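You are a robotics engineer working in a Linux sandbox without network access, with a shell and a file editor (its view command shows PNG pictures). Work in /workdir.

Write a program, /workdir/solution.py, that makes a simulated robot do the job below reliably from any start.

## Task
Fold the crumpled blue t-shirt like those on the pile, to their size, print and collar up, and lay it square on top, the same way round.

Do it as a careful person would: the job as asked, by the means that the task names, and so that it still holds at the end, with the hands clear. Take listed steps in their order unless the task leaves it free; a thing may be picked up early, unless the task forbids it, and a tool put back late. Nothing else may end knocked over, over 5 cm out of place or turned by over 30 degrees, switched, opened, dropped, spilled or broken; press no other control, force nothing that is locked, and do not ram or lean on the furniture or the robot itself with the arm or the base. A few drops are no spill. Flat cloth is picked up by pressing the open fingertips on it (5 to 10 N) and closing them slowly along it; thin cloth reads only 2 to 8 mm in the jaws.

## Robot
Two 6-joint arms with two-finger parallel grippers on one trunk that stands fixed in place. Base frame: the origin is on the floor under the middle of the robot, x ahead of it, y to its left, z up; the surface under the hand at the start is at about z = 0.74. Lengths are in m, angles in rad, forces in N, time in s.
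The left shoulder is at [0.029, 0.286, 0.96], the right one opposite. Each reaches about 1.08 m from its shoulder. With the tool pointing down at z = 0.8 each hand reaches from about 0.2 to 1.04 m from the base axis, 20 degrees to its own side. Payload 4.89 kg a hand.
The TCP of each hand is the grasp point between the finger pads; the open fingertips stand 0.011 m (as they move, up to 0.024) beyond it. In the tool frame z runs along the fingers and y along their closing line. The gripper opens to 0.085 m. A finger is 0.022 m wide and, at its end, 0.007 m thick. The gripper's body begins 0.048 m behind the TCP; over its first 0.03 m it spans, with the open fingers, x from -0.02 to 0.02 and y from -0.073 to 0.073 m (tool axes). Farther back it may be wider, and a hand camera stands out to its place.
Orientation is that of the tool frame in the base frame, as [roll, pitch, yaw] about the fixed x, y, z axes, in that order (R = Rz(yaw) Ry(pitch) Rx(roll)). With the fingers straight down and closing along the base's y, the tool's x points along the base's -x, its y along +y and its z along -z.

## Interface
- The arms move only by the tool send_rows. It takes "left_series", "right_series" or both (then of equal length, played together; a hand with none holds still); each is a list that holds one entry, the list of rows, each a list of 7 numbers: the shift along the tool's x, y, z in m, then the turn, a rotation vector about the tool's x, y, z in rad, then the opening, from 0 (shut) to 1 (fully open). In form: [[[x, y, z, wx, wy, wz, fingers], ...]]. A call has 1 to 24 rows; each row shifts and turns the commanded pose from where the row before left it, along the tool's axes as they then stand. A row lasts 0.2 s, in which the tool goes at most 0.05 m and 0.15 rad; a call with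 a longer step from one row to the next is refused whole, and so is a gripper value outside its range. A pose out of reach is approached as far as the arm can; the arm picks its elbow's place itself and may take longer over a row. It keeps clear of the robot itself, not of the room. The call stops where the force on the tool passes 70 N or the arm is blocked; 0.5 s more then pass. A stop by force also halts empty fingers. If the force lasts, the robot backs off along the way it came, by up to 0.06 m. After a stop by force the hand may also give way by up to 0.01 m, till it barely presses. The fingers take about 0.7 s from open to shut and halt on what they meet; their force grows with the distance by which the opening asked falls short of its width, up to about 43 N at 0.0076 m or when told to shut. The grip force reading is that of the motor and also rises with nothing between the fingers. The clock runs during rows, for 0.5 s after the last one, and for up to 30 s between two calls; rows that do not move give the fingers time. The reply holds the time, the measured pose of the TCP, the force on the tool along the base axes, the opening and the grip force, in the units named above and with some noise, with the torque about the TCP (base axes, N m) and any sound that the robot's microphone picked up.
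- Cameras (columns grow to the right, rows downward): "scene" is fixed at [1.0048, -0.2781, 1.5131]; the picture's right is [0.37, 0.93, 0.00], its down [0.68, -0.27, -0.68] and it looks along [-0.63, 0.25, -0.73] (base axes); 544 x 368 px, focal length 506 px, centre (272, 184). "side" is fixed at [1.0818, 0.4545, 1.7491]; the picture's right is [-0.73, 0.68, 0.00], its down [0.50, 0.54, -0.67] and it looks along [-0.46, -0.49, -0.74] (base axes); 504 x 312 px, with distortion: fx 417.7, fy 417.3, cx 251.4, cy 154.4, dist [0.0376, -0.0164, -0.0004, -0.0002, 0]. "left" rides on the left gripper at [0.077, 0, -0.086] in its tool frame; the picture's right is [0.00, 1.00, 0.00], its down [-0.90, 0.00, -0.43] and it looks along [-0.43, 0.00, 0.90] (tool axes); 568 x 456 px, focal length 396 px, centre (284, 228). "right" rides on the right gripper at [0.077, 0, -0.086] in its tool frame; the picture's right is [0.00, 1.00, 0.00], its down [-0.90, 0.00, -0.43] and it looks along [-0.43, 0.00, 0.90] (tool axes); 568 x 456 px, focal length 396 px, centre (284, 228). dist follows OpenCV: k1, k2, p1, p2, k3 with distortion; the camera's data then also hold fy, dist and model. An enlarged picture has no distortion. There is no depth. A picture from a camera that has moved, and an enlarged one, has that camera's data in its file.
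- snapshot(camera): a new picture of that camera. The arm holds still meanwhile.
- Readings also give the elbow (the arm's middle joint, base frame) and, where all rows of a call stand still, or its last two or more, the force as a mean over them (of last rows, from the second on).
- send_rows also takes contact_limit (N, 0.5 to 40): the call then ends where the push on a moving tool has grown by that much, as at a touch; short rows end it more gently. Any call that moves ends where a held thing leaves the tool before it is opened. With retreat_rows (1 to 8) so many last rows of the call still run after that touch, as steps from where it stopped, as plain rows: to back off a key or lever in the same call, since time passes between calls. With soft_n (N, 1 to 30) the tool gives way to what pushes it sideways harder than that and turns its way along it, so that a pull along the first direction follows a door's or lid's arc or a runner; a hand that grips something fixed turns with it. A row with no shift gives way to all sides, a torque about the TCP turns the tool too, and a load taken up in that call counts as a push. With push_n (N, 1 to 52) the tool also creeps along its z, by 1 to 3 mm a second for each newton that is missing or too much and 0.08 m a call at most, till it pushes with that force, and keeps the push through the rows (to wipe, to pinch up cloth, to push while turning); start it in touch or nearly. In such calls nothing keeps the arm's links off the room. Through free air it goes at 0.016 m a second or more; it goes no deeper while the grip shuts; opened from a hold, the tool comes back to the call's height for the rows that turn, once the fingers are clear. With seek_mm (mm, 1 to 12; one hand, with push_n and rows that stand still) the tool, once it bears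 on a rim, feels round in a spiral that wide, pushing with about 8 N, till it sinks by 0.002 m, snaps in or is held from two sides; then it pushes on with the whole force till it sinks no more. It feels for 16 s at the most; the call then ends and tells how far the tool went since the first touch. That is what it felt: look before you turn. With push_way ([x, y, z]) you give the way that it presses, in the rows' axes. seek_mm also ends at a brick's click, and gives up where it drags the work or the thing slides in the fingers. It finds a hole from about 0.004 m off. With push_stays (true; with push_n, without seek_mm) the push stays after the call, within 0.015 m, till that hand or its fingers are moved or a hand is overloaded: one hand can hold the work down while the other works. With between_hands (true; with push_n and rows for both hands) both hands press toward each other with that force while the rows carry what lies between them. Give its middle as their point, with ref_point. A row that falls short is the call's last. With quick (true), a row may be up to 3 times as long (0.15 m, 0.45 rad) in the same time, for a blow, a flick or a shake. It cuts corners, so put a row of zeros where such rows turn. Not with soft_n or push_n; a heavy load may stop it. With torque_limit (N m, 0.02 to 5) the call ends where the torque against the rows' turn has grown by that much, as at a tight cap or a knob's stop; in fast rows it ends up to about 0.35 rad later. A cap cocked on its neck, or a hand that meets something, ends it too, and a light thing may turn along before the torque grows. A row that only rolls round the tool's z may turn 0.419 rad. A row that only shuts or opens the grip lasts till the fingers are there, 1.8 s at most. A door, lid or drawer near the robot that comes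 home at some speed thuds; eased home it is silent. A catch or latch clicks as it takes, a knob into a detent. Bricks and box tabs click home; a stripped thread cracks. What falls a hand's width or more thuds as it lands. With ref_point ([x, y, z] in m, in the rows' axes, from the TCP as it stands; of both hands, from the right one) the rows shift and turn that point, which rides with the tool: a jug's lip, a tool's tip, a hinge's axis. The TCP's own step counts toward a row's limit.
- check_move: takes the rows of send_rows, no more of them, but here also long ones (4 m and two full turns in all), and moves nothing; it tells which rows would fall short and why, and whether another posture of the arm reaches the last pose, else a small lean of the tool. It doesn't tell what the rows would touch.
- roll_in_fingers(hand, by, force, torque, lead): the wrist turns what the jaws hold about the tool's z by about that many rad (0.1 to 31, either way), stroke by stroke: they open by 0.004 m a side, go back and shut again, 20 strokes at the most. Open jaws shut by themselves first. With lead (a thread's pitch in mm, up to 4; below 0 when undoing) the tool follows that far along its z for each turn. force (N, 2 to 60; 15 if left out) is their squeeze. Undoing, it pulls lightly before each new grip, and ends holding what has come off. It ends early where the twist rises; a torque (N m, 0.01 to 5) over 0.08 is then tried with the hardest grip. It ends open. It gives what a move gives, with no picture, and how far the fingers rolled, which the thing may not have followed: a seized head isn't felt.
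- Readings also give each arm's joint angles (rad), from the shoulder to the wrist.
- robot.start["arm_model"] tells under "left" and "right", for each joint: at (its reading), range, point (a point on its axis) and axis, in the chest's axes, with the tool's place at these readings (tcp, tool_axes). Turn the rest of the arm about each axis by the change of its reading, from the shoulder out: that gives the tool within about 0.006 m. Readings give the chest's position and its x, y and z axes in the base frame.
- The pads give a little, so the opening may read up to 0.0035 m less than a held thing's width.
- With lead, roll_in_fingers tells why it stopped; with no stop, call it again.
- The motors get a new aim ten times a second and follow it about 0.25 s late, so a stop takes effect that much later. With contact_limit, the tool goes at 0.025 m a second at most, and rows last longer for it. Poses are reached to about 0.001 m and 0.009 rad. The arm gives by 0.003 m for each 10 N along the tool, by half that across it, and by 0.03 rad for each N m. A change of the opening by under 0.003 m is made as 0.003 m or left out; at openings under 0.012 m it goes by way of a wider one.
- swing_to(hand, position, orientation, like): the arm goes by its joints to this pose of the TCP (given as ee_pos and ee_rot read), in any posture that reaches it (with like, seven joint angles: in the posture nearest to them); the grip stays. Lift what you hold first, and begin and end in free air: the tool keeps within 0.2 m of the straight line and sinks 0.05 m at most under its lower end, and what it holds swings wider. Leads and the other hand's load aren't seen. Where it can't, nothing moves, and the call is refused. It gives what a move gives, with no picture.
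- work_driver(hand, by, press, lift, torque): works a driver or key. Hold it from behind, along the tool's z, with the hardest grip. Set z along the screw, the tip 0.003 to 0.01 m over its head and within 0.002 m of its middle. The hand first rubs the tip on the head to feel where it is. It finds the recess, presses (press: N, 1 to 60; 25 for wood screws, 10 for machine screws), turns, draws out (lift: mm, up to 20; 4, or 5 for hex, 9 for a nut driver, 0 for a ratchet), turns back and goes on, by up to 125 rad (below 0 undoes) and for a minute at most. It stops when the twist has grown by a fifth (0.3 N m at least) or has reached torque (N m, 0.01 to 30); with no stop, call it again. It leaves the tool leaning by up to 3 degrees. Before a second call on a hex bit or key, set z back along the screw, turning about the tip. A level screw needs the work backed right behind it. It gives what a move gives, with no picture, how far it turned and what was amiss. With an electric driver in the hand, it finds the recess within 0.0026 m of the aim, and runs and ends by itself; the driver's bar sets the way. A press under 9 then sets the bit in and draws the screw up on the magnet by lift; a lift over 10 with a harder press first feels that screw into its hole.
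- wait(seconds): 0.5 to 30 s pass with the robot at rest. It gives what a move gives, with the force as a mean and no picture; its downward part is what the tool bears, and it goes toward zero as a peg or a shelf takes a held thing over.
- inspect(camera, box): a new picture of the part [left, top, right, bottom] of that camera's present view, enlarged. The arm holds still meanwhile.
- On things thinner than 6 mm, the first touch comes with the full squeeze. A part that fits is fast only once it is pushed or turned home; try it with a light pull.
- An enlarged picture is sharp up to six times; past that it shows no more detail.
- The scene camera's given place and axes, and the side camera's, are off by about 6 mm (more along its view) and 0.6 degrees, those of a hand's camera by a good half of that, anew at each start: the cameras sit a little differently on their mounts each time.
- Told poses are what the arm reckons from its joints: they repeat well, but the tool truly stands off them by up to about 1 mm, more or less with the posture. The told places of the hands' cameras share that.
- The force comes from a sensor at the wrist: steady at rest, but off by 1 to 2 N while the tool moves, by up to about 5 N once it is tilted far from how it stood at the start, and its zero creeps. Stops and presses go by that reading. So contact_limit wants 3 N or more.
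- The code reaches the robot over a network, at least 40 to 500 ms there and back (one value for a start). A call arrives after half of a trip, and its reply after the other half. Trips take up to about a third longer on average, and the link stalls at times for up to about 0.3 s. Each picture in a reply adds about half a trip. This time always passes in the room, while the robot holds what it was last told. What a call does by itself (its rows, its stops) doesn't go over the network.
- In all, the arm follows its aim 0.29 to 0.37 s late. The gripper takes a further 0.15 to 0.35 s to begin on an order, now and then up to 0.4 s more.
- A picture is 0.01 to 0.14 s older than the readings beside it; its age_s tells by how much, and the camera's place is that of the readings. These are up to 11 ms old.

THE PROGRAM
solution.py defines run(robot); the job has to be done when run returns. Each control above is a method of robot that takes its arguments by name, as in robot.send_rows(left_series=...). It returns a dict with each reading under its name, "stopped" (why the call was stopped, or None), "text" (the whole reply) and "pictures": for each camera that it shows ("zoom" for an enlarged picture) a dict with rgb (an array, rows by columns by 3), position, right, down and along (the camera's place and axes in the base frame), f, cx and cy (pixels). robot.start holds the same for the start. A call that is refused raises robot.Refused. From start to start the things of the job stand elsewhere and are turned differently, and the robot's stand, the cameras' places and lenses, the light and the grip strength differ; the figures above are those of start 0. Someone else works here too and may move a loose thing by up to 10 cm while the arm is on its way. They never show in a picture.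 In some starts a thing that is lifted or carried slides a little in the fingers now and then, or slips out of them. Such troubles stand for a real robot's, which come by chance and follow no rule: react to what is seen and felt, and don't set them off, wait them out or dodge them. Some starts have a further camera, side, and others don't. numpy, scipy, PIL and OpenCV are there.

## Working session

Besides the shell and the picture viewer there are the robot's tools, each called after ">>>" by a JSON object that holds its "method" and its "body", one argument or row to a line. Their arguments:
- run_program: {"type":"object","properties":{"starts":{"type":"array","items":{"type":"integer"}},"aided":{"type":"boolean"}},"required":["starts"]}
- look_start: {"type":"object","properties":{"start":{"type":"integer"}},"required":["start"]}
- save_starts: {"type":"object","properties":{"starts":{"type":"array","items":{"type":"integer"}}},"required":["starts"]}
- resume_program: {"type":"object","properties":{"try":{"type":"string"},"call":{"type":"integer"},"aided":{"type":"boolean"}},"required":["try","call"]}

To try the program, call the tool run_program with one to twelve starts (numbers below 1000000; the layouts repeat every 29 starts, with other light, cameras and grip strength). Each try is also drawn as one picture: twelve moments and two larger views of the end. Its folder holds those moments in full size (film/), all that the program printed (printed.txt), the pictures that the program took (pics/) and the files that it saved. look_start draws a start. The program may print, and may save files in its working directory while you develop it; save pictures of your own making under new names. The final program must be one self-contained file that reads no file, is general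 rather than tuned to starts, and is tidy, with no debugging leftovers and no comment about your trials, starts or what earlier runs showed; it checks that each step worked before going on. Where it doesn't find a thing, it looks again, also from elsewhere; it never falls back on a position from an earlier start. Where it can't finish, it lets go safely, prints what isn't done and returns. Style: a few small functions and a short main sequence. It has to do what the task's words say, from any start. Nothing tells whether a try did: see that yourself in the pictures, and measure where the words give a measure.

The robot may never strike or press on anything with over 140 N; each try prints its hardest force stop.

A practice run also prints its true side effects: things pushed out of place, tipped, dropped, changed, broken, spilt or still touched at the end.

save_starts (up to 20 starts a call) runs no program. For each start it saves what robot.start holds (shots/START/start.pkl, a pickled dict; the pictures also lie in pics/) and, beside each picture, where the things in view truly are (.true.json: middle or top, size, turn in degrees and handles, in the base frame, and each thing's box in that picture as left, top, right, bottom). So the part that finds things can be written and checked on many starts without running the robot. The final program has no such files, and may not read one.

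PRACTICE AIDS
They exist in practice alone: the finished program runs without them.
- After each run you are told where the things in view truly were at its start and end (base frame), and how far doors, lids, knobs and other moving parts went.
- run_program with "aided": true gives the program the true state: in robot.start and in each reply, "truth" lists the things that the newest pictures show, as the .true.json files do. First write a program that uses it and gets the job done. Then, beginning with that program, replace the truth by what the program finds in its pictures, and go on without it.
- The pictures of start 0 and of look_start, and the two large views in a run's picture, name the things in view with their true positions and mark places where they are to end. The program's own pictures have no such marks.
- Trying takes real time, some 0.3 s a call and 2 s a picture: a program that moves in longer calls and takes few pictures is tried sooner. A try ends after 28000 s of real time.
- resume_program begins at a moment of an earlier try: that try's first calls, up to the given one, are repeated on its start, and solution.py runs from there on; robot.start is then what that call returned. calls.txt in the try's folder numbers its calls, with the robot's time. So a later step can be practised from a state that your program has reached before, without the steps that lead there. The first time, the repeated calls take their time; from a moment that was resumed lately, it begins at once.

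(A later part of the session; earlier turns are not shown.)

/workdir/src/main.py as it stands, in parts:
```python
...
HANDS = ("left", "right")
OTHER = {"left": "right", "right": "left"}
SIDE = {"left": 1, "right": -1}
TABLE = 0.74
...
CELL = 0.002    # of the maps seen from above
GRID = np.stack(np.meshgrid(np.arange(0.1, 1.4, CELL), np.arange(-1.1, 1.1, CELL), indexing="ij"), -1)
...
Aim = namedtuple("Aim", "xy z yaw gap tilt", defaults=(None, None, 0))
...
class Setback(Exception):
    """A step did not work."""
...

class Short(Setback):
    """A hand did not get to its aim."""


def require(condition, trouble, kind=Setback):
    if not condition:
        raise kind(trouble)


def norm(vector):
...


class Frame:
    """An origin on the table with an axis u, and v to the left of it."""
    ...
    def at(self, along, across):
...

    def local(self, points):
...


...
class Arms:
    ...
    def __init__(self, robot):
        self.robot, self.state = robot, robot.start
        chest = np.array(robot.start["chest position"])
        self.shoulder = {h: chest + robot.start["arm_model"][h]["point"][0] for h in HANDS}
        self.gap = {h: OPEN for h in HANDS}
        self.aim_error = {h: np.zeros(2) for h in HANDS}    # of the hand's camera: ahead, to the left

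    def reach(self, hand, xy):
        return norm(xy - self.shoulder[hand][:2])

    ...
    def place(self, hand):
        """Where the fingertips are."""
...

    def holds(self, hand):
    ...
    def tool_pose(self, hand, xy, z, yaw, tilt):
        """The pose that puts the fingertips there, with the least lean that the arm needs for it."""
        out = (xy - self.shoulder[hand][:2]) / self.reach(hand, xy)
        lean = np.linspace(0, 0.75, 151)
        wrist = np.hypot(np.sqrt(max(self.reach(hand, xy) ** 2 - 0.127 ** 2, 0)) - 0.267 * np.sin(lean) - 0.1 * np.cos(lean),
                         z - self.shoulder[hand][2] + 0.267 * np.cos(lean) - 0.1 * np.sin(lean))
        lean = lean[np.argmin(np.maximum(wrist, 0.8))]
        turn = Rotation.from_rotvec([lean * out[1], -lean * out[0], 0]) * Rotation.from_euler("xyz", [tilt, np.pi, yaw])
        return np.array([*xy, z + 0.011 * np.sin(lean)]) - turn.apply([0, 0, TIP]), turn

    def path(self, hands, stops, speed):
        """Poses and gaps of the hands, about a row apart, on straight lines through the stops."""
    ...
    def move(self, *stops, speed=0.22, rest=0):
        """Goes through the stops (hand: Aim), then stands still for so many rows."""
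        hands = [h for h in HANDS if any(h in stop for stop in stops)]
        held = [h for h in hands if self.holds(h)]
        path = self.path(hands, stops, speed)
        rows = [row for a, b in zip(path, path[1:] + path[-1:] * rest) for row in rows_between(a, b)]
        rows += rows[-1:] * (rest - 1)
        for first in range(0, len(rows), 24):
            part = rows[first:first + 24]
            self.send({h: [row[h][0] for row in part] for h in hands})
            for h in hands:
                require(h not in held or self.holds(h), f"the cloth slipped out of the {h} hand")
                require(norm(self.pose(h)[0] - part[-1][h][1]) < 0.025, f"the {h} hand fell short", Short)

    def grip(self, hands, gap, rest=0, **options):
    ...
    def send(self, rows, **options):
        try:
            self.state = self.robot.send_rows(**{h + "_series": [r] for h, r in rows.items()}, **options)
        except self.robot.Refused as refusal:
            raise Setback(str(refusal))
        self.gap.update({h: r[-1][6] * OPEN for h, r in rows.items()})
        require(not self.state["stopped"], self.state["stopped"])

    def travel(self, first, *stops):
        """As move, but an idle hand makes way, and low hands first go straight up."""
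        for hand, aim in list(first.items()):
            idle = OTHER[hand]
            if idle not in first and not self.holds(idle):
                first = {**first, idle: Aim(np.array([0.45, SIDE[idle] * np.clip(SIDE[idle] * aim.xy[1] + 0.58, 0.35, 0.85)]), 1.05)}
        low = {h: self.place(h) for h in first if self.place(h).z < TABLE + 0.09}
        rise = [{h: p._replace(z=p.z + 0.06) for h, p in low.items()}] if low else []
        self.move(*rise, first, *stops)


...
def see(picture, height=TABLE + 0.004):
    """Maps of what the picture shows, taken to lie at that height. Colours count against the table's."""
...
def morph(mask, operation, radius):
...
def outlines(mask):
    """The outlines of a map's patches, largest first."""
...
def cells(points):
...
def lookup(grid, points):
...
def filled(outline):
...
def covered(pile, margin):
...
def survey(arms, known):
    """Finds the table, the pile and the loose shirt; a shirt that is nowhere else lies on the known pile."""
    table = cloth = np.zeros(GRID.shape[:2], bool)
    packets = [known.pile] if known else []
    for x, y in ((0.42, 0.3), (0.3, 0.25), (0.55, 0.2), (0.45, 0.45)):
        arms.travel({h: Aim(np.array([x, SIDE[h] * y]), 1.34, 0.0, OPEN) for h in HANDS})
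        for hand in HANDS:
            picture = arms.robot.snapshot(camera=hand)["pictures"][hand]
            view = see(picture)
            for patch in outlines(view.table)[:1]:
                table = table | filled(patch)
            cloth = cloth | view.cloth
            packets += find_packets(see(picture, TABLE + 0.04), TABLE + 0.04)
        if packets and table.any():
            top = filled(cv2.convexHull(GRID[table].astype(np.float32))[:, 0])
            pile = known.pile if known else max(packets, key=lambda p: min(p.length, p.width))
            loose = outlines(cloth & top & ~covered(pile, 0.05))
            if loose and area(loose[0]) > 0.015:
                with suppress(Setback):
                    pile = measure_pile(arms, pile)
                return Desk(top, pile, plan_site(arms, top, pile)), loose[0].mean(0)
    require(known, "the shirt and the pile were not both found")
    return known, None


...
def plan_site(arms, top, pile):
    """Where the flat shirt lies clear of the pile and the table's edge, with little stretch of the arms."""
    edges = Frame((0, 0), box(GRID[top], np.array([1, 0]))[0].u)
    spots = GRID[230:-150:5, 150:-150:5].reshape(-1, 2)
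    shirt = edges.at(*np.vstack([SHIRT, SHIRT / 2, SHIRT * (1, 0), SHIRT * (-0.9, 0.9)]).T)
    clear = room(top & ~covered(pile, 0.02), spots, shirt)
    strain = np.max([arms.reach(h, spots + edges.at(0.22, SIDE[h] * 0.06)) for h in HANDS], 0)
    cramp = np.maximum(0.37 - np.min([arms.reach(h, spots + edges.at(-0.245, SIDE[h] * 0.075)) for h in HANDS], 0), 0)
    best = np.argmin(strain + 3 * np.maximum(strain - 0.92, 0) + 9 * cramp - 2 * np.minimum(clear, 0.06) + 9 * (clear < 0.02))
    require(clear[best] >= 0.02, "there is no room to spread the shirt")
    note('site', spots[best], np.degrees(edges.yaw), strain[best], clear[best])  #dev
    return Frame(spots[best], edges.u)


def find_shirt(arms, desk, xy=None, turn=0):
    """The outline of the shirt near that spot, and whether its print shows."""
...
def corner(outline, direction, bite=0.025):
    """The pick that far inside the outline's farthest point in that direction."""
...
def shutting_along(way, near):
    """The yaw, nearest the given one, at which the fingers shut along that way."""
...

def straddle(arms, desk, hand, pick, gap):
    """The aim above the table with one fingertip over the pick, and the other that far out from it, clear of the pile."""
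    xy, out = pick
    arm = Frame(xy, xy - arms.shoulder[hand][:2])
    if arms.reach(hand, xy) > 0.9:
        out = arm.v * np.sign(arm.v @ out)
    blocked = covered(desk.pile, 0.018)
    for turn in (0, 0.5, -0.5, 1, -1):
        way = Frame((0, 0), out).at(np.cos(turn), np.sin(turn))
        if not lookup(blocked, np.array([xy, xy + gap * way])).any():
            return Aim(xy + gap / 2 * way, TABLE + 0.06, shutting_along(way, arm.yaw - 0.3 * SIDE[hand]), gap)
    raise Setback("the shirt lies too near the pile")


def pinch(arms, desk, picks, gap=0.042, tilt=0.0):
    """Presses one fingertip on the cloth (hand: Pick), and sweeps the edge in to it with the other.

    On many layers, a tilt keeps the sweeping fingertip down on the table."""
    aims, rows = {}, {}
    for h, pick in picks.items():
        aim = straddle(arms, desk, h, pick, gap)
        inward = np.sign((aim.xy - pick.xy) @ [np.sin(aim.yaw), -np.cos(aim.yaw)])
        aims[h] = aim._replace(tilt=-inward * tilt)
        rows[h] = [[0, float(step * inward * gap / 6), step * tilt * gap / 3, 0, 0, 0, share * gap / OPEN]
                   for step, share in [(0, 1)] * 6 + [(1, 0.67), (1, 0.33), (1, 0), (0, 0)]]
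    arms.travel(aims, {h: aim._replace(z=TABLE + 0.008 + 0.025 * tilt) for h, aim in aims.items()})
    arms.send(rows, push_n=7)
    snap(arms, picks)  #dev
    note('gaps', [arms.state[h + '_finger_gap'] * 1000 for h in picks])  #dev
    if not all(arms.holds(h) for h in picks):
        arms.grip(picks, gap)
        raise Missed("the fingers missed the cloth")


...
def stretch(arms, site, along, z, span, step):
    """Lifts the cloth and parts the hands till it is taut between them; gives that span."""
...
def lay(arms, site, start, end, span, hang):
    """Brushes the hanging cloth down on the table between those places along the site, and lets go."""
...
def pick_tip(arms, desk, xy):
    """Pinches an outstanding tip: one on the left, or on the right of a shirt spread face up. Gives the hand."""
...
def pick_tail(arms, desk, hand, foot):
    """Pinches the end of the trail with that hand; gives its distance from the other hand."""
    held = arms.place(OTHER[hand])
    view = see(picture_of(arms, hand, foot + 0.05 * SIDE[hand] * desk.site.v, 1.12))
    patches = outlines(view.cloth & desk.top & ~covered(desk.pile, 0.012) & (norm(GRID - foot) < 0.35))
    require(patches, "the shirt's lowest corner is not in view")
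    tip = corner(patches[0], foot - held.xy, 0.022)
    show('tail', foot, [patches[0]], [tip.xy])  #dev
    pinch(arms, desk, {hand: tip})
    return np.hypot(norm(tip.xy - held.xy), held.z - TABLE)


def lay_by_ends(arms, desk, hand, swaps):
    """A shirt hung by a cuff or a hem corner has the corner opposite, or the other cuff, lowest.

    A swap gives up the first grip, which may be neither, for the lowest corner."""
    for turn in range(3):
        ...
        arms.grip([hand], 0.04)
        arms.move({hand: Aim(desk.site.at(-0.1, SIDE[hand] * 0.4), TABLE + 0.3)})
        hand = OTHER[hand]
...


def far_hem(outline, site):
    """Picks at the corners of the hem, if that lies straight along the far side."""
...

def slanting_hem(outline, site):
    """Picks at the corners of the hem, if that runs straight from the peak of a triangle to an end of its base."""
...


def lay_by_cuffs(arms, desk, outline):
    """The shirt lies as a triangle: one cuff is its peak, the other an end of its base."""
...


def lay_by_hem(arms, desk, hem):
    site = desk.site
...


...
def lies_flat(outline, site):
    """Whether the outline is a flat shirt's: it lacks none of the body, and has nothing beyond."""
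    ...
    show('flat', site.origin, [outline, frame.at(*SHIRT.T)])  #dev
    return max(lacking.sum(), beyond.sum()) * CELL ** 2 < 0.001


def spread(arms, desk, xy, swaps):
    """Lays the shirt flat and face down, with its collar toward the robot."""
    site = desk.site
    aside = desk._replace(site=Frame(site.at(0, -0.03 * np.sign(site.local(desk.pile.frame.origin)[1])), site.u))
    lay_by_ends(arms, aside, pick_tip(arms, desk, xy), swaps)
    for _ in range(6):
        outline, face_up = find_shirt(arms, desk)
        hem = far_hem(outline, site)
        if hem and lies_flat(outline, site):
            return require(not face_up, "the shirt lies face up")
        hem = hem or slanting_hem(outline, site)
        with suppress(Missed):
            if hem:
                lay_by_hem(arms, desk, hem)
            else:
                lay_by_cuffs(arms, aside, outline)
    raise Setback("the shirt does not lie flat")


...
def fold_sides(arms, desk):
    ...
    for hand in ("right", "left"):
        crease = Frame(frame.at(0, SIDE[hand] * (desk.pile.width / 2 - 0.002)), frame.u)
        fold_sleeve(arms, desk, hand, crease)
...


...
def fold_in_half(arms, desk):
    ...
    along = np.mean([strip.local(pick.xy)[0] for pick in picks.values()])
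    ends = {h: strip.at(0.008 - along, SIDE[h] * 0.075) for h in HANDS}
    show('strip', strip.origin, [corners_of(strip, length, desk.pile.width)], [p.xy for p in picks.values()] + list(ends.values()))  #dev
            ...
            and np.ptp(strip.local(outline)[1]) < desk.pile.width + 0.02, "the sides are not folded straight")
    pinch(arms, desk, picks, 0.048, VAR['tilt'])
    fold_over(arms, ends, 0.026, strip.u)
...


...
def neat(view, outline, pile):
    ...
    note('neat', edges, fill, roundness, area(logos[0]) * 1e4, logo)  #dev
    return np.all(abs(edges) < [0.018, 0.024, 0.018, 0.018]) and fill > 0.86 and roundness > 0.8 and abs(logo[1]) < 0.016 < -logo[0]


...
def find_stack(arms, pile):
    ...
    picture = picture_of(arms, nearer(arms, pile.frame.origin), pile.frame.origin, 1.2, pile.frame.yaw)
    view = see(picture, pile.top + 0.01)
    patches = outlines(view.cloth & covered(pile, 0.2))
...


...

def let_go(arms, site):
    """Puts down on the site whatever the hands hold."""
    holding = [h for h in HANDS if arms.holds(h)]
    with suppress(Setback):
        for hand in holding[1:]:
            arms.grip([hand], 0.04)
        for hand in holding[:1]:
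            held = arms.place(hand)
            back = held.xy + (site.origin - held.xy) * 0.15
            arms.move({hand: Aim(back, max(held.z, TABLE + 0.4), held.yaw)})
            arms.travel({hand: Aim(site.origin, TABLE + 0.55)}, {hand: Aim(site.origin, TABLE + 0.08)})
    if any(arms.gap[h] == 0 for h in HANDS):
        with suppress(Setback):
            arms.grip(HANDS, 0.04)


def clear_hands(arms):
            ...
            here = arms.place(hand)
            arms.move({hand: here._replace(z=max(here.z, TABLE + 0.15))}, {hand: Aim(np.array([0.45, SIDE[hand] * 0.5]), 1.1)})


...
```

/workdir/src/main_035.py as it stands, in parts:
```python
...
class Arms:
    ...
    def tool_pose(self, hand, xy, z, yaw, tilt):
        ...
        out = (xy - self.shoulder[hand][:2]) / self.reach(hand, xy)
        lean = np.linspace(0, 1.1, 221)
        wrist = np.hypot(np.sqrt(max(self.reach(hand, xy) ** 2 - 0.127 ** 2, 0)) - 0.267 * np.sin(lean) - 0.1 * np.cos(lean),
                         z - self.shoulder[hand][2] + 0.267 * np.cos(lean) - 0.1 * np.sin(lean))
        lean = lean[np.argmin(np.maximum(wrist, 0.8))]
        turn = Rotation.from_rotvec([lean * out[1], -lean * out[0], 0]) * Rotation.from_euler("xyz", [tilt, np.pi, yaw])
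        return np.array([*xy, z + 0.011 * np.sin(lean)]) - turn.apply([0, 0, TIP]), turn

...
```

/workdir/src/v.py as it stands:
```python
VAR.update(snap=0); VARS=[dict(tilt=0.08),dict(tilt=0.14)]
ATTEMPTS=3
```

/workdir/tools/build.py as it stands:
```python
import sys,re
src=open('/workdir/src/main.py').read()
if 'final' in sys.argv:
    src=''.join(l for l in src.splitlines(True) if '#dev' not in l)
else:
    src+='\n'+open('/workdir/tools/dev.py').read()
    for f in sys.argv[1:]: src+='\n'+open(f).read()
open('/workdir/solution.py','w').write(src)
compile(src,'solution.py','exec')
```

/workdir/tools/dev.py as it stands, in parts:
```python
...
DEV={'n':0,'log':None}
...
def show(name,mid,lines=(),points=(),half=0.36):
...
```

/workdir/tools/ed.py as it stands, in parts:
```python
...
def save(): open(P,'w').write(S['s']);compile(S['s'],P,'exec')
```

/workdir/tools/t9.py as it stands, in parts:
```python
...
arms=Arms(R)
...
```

```bash
cd /workdir && cp src/main.py src/main_036.py && cat > /tmp/e3.py <<'EOF'
import sys; sys.path.insert(0,'tools'); from ed import *
rep('''class Short(Setback):
    """A hand did not get to its aim."""
''','''class Short(Setback):
    """A hand did not get to its aim."""


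class Stopped(Setback):
    """The robot ended a move early."""
''')
rep("""        self.aim_error = {h: np.zeros(2) for h in HANDS}    # of the hand's camera: ahead, to the left
""","""        self.aim_error = {h: np.zeros(2) for h in HANDS}    # of the hand's camera: ahead, to the left
        self.bounds = -0.4, 0.4    # of y for an idle hand; walls may stand close beyond the table's ends
""")
rep("""        lean = np.linspace(0, 0.75, 151)
        wrist = np.hypot(np.sqrt(max(self.reach(hand, xy) ** 2 - 0.127 ** 2, 0)) - 0.267 * np.sin(lean) - 0.1 * np.cos(lean),
                         z - self.shoulder[hand][2] + 0.267 * np.cos(lean) - 0.1 * np.sin(lean))
        lean = lean[np.argmin(np.maximum(wrist, 0.8))]
""","""        lean = np.linspace(0, 1.1, 221)
        wrist_out = np.sqrt(max(self.reach(hand, xy) ** 2 - 0.127 ** 2, 0)) - 0.267 * np.sin(lean) - 0.1 * np.cos(lean)
        wrist_z = z + 0.267 * np.cos(lean) - 0.1 * np.sin(lean)
        wrist = np.hypot(wrist_out, wrist_z - self.shoulder[hand][2])
        lean = lean[np.argmin(np.maximum(wrist, 0.8) + (wrist_z < TABLE + 0.135))]
""")
rep("""        held = [h for h in hands if self.holds(h)]
""","")
rep("""                require(h not in held or self.holds(h), f"the cloth slipped out of the {h} hand")
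""","")
rep("""require(not self.state["stopped"], self.state["stopped"])""","""require(not self.state["stopped"], self.state["stopped"], Stopped)""")
rep('''    def travel(self, first, *stops):
        """As move, but an idle hand makes way, and low hands first go straight up."""
        for hand, aim in list(first.items()):
            idle = OTHER[hand]
            if idle not in first and not self.holds(idle):
                first = {**first, idle: Aim(np.array([0.45, SIDE[idle] * np.clip(SIDE[idle] * aim.xy[1] + 0.58, 0.35, 0.85)]), 1.05)}
''','''    def parked(self, hand, y=0.0):
        """The aim for an idle hand, out of the way of one that works at that y."""
        y = SIDE[hand] * np.clip(SIDE[hand] * y + 0.58, 0.35, 0.85)
        return Aim(np.array([0.45, np.clip(y, *self.bounds)]), 1.05)

    def travel(self, first, *stops):
        """As move, but an idle hand makes way, and low hands first go straight up."""
        first = {**{OTHER[h]: self.parked(OTHER[h], aim.xy[1]) for h, aim in first.items() if self.gap[OTHER[h]]}, **first}
''')
rep("(0.45, 0.45)):","(0.45, 0.38)):")
rep("""            pile = known.pile if known else max(""","""            arms.bounds = GRID[top][:, 1].min(), GRID[top][:, 1].max()
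            pile = known.pile if known else max(""")
rep("SHIRT * (-0.9, 0.9)]).T)","SHIRT * (-0.9, 0.9), (-0.26, 0.08), (-0.26, -0.08)]).T)")
fn('straddle','''
def straddle(arms, desk, hand, pick, gap):
    """The aim with one fingertip over the pick, and the other that far out from it, over free table."""
    xy, out = pick
    arm = Frame(xy, xy - arms.shoulder[hand][:2])
    if arms.reach(hand, xy) > 0.9:
        out = arm.v * np.sign(arm.v @ out)
    free = morph(desk.top, cv2.MORPH_ERODE, 0.01) & ~covered(desk.pile, 0.018)
    for turn in (0, 0.5, -0.5, 1, -1):
        way = Frame((0, 0), out).at(np.cos(turn), np.sin(turn))
        if lookup(free, np.array([xy, xy + gap * way])).all():
            if turn: note('turned', turn)  #dev
            return Aim(xy + gap / 2 * way, TABLE + 0.06, shutting_along(way, arm.yaw - 0.3 * SIDE[hand]), gap)
    raise Setback("the shirt lies too near the pile or the table's edge")
''')
rep("step * tilt * gap / 3,","step * tilt * gap / 4,")
rep("[(0, 1)] * 6 +","[(0, 1)] * (5 if tilt else 3) +")
rep("""    arms.send(rows, push_n=7)
""","""    try:
        arms.send(rows, push_n=7)
    except Stopped:
        arms.grip(picks, 0)
""")
rep("VAR['tilt']","0.1")
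rep("strip.at(0.008 - along,","strip.at(0.004 - along,")
rep("(desk.pile.width / 2 - 0.002)","(desk.pile.width / 2 - 0.004)")
rep("""    tip = corner(patches[0], foot - held.xy, 0.022)
""","""    tip = corner(patches[0], foot - held.xy, 0.022)
    require(norm(tip.xy - held.xy) > 0.2, "the shirt does not hang loose")
""")
rep("desk.site.at(-0.1, SIDE[hand] * 0.4)","desk.site.at(-0.1, SIDE[hand] * 0.33)")
fn('slanting_hem','''
def triangle_picks(outline, site):
    """Picks at the cuffs or at the hem's corners, for a shirt that lies folded slantwise with its peak ahead.

    The shorter side from the peak to the base is the hem if it is straight, or if the longer is too short for the shoulders."""
    outward = {h: SIDE[h] * site.v - 0.5 * site.u for h in HANDS}
    cuffs = max(({h: corner(outline, outward[h]), OTHER[h]: corner(outline, site.u - 0.9 * SIDE[h] * site.v)} for h in HANDS),
                key=lambda picks: apart(picks) + max(pick.xy @ site.u for pick in picks.values()))
    hand = min(HANDS, key=lambda h: norm(corner(outline, outward[h]).xy - corner(outline, site.u).xy))
    end, peak = (corner(outline, way, 0).xy for way in (outward[hand], site.u))
    require(norm(peak - end) > 0.2, "the shirt is still bunched up")
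    along, across = Frame(end, peak - end).local(outline)
    bulges = [(SIDE[hand] * across[abs(along - a) < 0.004]).max() for a in np.arange(0.06, norm(peak - end) - 0.02, 0.01)]
    note('slant', norm(peak - end), min(bulges), max(bulges), 'cuffs', apart(cuffs))  #dev
    if apart(cuffs) < 0.47 or (0.31 < norm(peak - end) < 0.355 and np.abs(bulges).max() < 0.018):
        return {hand: corner(outline, outward[hand]), OTHER[hand]: corner(outline, site.u)}
    return cuffs


def apart(picks):
    return norm(picks["left"].xy - picks["right"].xy)
''')
fn('lay_by_cuffs','')
fn('lay_by_hem','''
def lay_by_picks(arms, desk, aside, picks):
    """What proves as wide as the hem is laid away from the robot on the site; anything wider, toward it and aside."""
    site = desk.site
    pinch(arms, desk, picks)
    if apart(picks) < 0.37:
        span = stretch(arms, site, -0.15, TABLE + 0.5, apart(picks) - 0.025, 0.012)
    else:
        span = stretch(arms, aside, 0.1, TABLE + 0.4, apart(picks) - 0.05, 0.024)
    if span < 0.37:
        lay(arms, site, max(-0.33, 0.28 - site.origin[0]), 0.218, span - 0.006, 0.45)
    else:
        lay(arms, aside, 0.22, -0.19, span - 0.02, 0.36)
''')
rep("CELL ** 2 < 0.001","CELL ** 2 < 0.0006")
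fn('spread','''
def spread(arms, desk, xy, swaps):
    """Lays the shirt flat and face down, with its collar toward the robot."""
    site = desk.site
    aside = Frame(site.at(0, -0.03 * np.sign(site.local(desk.pile.frame.origin)[1])), site.u)
    lay_by_ends(arms, desk._replace(site=aside), pick_tip(arms, desk, xy), swaps)
    for rounds_left in range(5, -1, -1):
        outline, face_up = find_shirt(arms, desk)
        hem = far_hem(outline, site)
        if hem and lies_flat(outline, site):
            return require(not face_up, "the shirt lies face up")
        require(rounds_left, "the shirt does not lie flat")
        picks = hem or triangle_picks(outline, site)
        show('hem' if hem else 'triangle', site.origin, [outline], [p.xy for p in picks.values()])  #dev
        with suppress(Missed):
            lay_by_picks(arms, desk, aside, picks)
''')
rep("fill > 0.86","fill > 0.84")
rep("view = see(picture, pile.top + 0.01)","view = see(picture, pile.top + 0.02)")
fn('let_go','''
def let_go(arms, site):
    """Trails whatever the hands hold out on the site, by the hand with the most in it."""
    shut = sorted((h for h in HANDS if not arms.gap[h]), key=lambda h: -arms.state[h + "_finger_gap"])
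    with suppress(Setback):
        for hand in shut[1:]:
            arms.grip([hand], 0.04)
        for hand in filter(arms.holds, shut[:1]):
            held = arms.place(hand)
            arms.move({hand: Aim(held.xy + (site.origin - held.xy) * 0.15, max(held.z, TABLE + 0.4), held.yaw)})
            arms.travel({hand: Aim(site.at(0, -SIDE[hand] * 0.1), TABLE + 0.55)},
                        {hand: Aim(site.at(0, SIDE[hand] * 0.15), TABLE + 0.06)})
    if shut:
        with suppress(Setback):
            arms.grip(shut, 0.04)
''')
rep("{hand: Aim(np.array([0.45, SIDE[hand] * 0.5]), 1.1)})","{hand: arms.parked(hand)})")
save()
EOF
python /tmp/e3.py && python tools/build.py src/v.py && cat > tools/t10.py.new <<'EOF'
import sys,glob,re;sys.path.insert(0,'tools')
exec(open('src/main.py').read());exec(open('tools/dev.py').read())
note=lambda *a:None; show=lambda *a,**k:None
def from_png(f):
    im=cv2.imread(f)[::-1,::-1]; red=((im[...,2]>250)&(im[...,1]<5)&(im[...,0]<5)).astype(np.uint8)
    c=max(cv2.findContours(red,cv2.RETR_EXTERNAL,cv2.CHAIN_APPROX_NONE)[0],key=cv2.contourArea)[:,0,::-1]
    return outlines(filled((c-360)*0.001+(0.7,0)))[0]
site=Frame((0.7,0),np.array([1.,0]))
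if __name__=='__main__':
  for d in sorted(glob.glob('runs/0[23]*')):
    if d<'runs/020': continue
    out=[]
    for f in sorted(glob.glob(d+'/d*')):
        if 'triangle' not in f: continue
        o=from_png(f)
        try: k='far' if far_hem(o,site) else '%.3f'%apart(triangle_picks(o,site))
        except Setback as e: k=str(e)
        out.append(f"{f.split('/')[-1][:3]}:{k}")
    print(d[5:],*out)
EOF
mv tools/t10.py.new tools/t10.py; python tools/t10.py; python tools/t9.py | cut -c1-60
```

```text
020_start0 d04:far
020_start12 d04:far
020_start16 d04:0.307 d08:far
020_start2 d04:0.478
020_start21 d04:0.486
020_start24 d04:far
021_start0 d04:0.482
021_start12 d04:0.483
021_start16 d04:far
021_start2 d04:0.476
021_start21 d04:0.486
021_start24 d04:far
022_start12 d04:0.489 d08:far
022_start16 d04:far
022_start2 d04:far
022_start21 d04:far
022_start24 d04:0.479
022_start5 d04:far
023_start21
024_start21
025_start21
026_start22
027_start21
028_start21
029_start24
030_start24
031_start29 d04:0.490
031_start34 d04:far
031_start35 d04:far d09:0.351
031_start40 d04:0.481
031_start48 d04:far d16:0.300
031_start56 d04:0.487
032_start30 d04:0.484
032_start31 d04:0.477
032_start32 d04:far
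032_start33 d04:far
032_start36 d04:0.485
032_start37 d04:0.490
033_start38 d04:far
033_start39 d04:far
033_start41 d04:far
033_start42 d04:far
033_start43 d04:far d08:far
033_start44 d04:far d17:0.305
033_start45 d04:0.486
033_start46 d04:0.487 d18:0.500
033_start47 d04:0.483
033_start49 d04:0.485
033_start50 d04:0.485
033_start52 d04:far
034_start46
035_start53 d04:0.482
035_start54 d04:0.475 d18:0.280
035_start55 d04:0.488
035_start57 d04:0.486 d16:0.304
035_start58 d04:0.477 d18:far
035_start59 d04:0.489 d13:0.306
035_start60 d04:0.483
035_start61 d04:0.484 d10:0.340
035_start62 d04:0.481
035_start63 d04:0.488 d16:0.301
035_start64 d04:far
035_start75 d04:0.489 d18:0.307
036_start65 d04:0.478 d19:0.478 d33:0.486
036_start66 d17:0.236 d22:0.255 d23:0.254
036_start67
036_start68 d04:0.495
036_start69 d04:0.484 d25:0.318
036_start70 d04:0.479
036_start71 d25:0.359
036_start72
036_start73 d04:0.485 d18:0.352
036_start74 d04:0.491 d16:0.277 d17:0.291 d18:0.273 d19:0.260 d20:0.257 d21:0.230 d27:0.204 d28:0.210 d29:0.262 d30:0.261 d31:the shirt is still bunched up d32:0.196
036_start76 d04:0.499 d16:0.482
036_start77
0 [0.69 0.09] [([0.0, 0.0], 0.96), ([0.0, 0.0], 0.96)]
1 [0.78 0.14] [([-0.05, 0.0], 1.05), ([-0.11, -0.0], 1.0)]
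2 [0.61 0.13] [([0.0, 0.0], 0.89), ([0.0, 0.0], 0.89)]
3 [0.67 0.2 ] [([0.0, 0.0], 0.85), ([0.0, 0.0], 0.85)]
4 [0.69 0.01] [([-0.08, -0.0], 1.05), ([-0.13, 0.02], 0.99)]
5 [0.74 0.11] [([-0.06, -0.0], 1.05), ([-0.11, -0.0], 1.0)]
6 [0.79 0.02] [([-0.19, -0.0], 1.04), ([-0.22, 0.05], 1.0)]
7 [0.69 0.03] [([0.0, 0.0], 0.96), ([0.0, 0.0], 0.96)]
8 [0.78 0.12] [([-0.07, -0.0], 1.05), ([-0.11, 0.06], 0.99)]
9 [0.74 0.  ] [([-0.0, 0.03], 1.04), ([0.0, 0.08], 1.0)]
10 [0.66 0.1 ] [([0.0, 0.0], 0.89), ([0.0, 0.0], 0.89)]
11 [0.69 0.09] [([0.0, 0.0], 1.04), ([-0.05, -0.0], 1.0)]
12 [0.61 0.12] [([0.0, 0.0], 0.86), ([0.0, 0.0], 0.86)]
13 [0.62 0.05] [([0.0, 0.0], 1.03), ([-0.04, -0.0], 1.0)]
14 [0.69 0.27] [([0.0, 0.0], 0.83), ([0.0, 0.0], 0.83)]
15 [0.65 0.2 ] [([0.0, 0.0], 0.93), ([0.0, 0.0], 0.93)]
16 [0.59 0.1 ] [([0.0, 0.0], 0.92), ([0.0, 0.0], 0.92)]
17 [0.56 0.  ] [([0.09, 0.0], 0.91), ([0.09, 0.0], 0.91)]
18 [0.69 0.13] [([0.0, 0.0], 0.94), ([0.0, 0.0], 0.94)]
19 [0.63 0.  ] [([-0.1, 0.12], 1.05), ([-0.15, 0.14], 1.0)]
20 [0.69 0.13] [([0.0, 0.0], 0.96), ([0.0, 0.0], 0.96)]
21 [0.59 0.1 ] [([0.0, 0.0], 0.86), ([0.0, 0.0], 0.86)]
22 [0.88 0.22] [([0.0, 0.0], 0.89), ([0.0, 0.0], 0.89)]
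23 [0.74 0.  ] [([-0.02, 0.03], 1.05), ([0.0, 0.11], 1.0)]
24 [0.61 0.12] [([0.0, 0.0], 0.95), ([0.0, 0.0], 0.95)]
25 [0.56 0.06] [([0.01, -0.0], 0.87), ([0.01, -0.0], 0.87)]
26 [0.78 0.02] [([-0.09, 0.06], 1.05), ([-0.12, 0.12], 0.99)
27 [0.67 0.  ] [([0.0, 0.12], 1.05), ([0.0, 0.17], 1.0)]
28 [0.64 0.18] [([0.0, 0.0], 0.86), ([0.0, 0.0], 0.86)]
```

```bash
cd /workdir && sed -i 's/apart(cuffs) < 0.47 /apart(cuffs) < 0.465 /' src/main.py; ls runs/026_start22/pics | head -20; cat > tools/t14.py <<'EOF'
import sys,glob,pickle,json;sys.path.insert(0,'tools')
exec(open('src/main.py').read());exec(open('tools/dev.py').read())
from PIL import Image
def load(f):
    j=json.load(open(f[:-4]+'.json'));p={k:np.array(v) if isinstance(v,list) else v for k,v in j.items()};p['rgb']=np.array(Image.open(f).convert('RGB'));return p
if __name__=='__main__':
    fs=sorted(glob.glob('runs/026_start22/pics/00[1-4]_*.png'))[:2];table=np.zeros(GRID.shape[:2],bool);ims=[]
    for f in fs:
        v=see(load(f));table|=filled(outlines(v.table)[0]);ims.append(DEV['ortho'].copy())
    top=filled(cv2.convexHull(GRID[table].astype(np.float32))[:,0])
    np.save('tools/top22.npy',top)
    im=np.where(ims[0].sum(2,keepdims=True)>ims[1].sum(2,keepdims=True),ims[0],ims[1]).copy()
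    cv2.polylines(im,[np.ascontiguousarray(cells(outlines(top)[0])[:,::-1])],True,(255,0,0))
    for s in (1,-1): cv2.circle(im,tuple(int(v) for v in cells(np.array([0.06,0.42*s]))[::-1]),int(1.05/CELL),(0,255,0))
    for x in np.arange(0.2,1.4,0.2):
        for y in np.arange(-1,1.1,0.2): cv2.circle(im,tuple(int(v) for v in cells(np.array([x,y]))[::-1]),2,(255,255,255),-1)
    cv2.imwrite('view/a.png',im[::-1,::-1,::-1]);print(cv2.approxPolyDP(outlines(top)[0].astype(np.float32),0.02,True)[:,0])
EOF
python tools/t14.py
```

```text
000_left.json
000_left.png
000_right.json
000_right.png
000_scene.json
000_scene.png
000_side.json
000_side.pngTraceback (most recent call last):
  File "/workdir/tools/t14.py", line 10, in <module>
    top=filled(cv2.convexHull(GRID[table].astype(np.float32))[:,0])
               ~~~~~~~~~~~~~~~~~~~~~~~~~~~~~~~~~~~~~~~~~~~~~~^^^^^
TypeError: 'NoneType' object is not subscriptable
```

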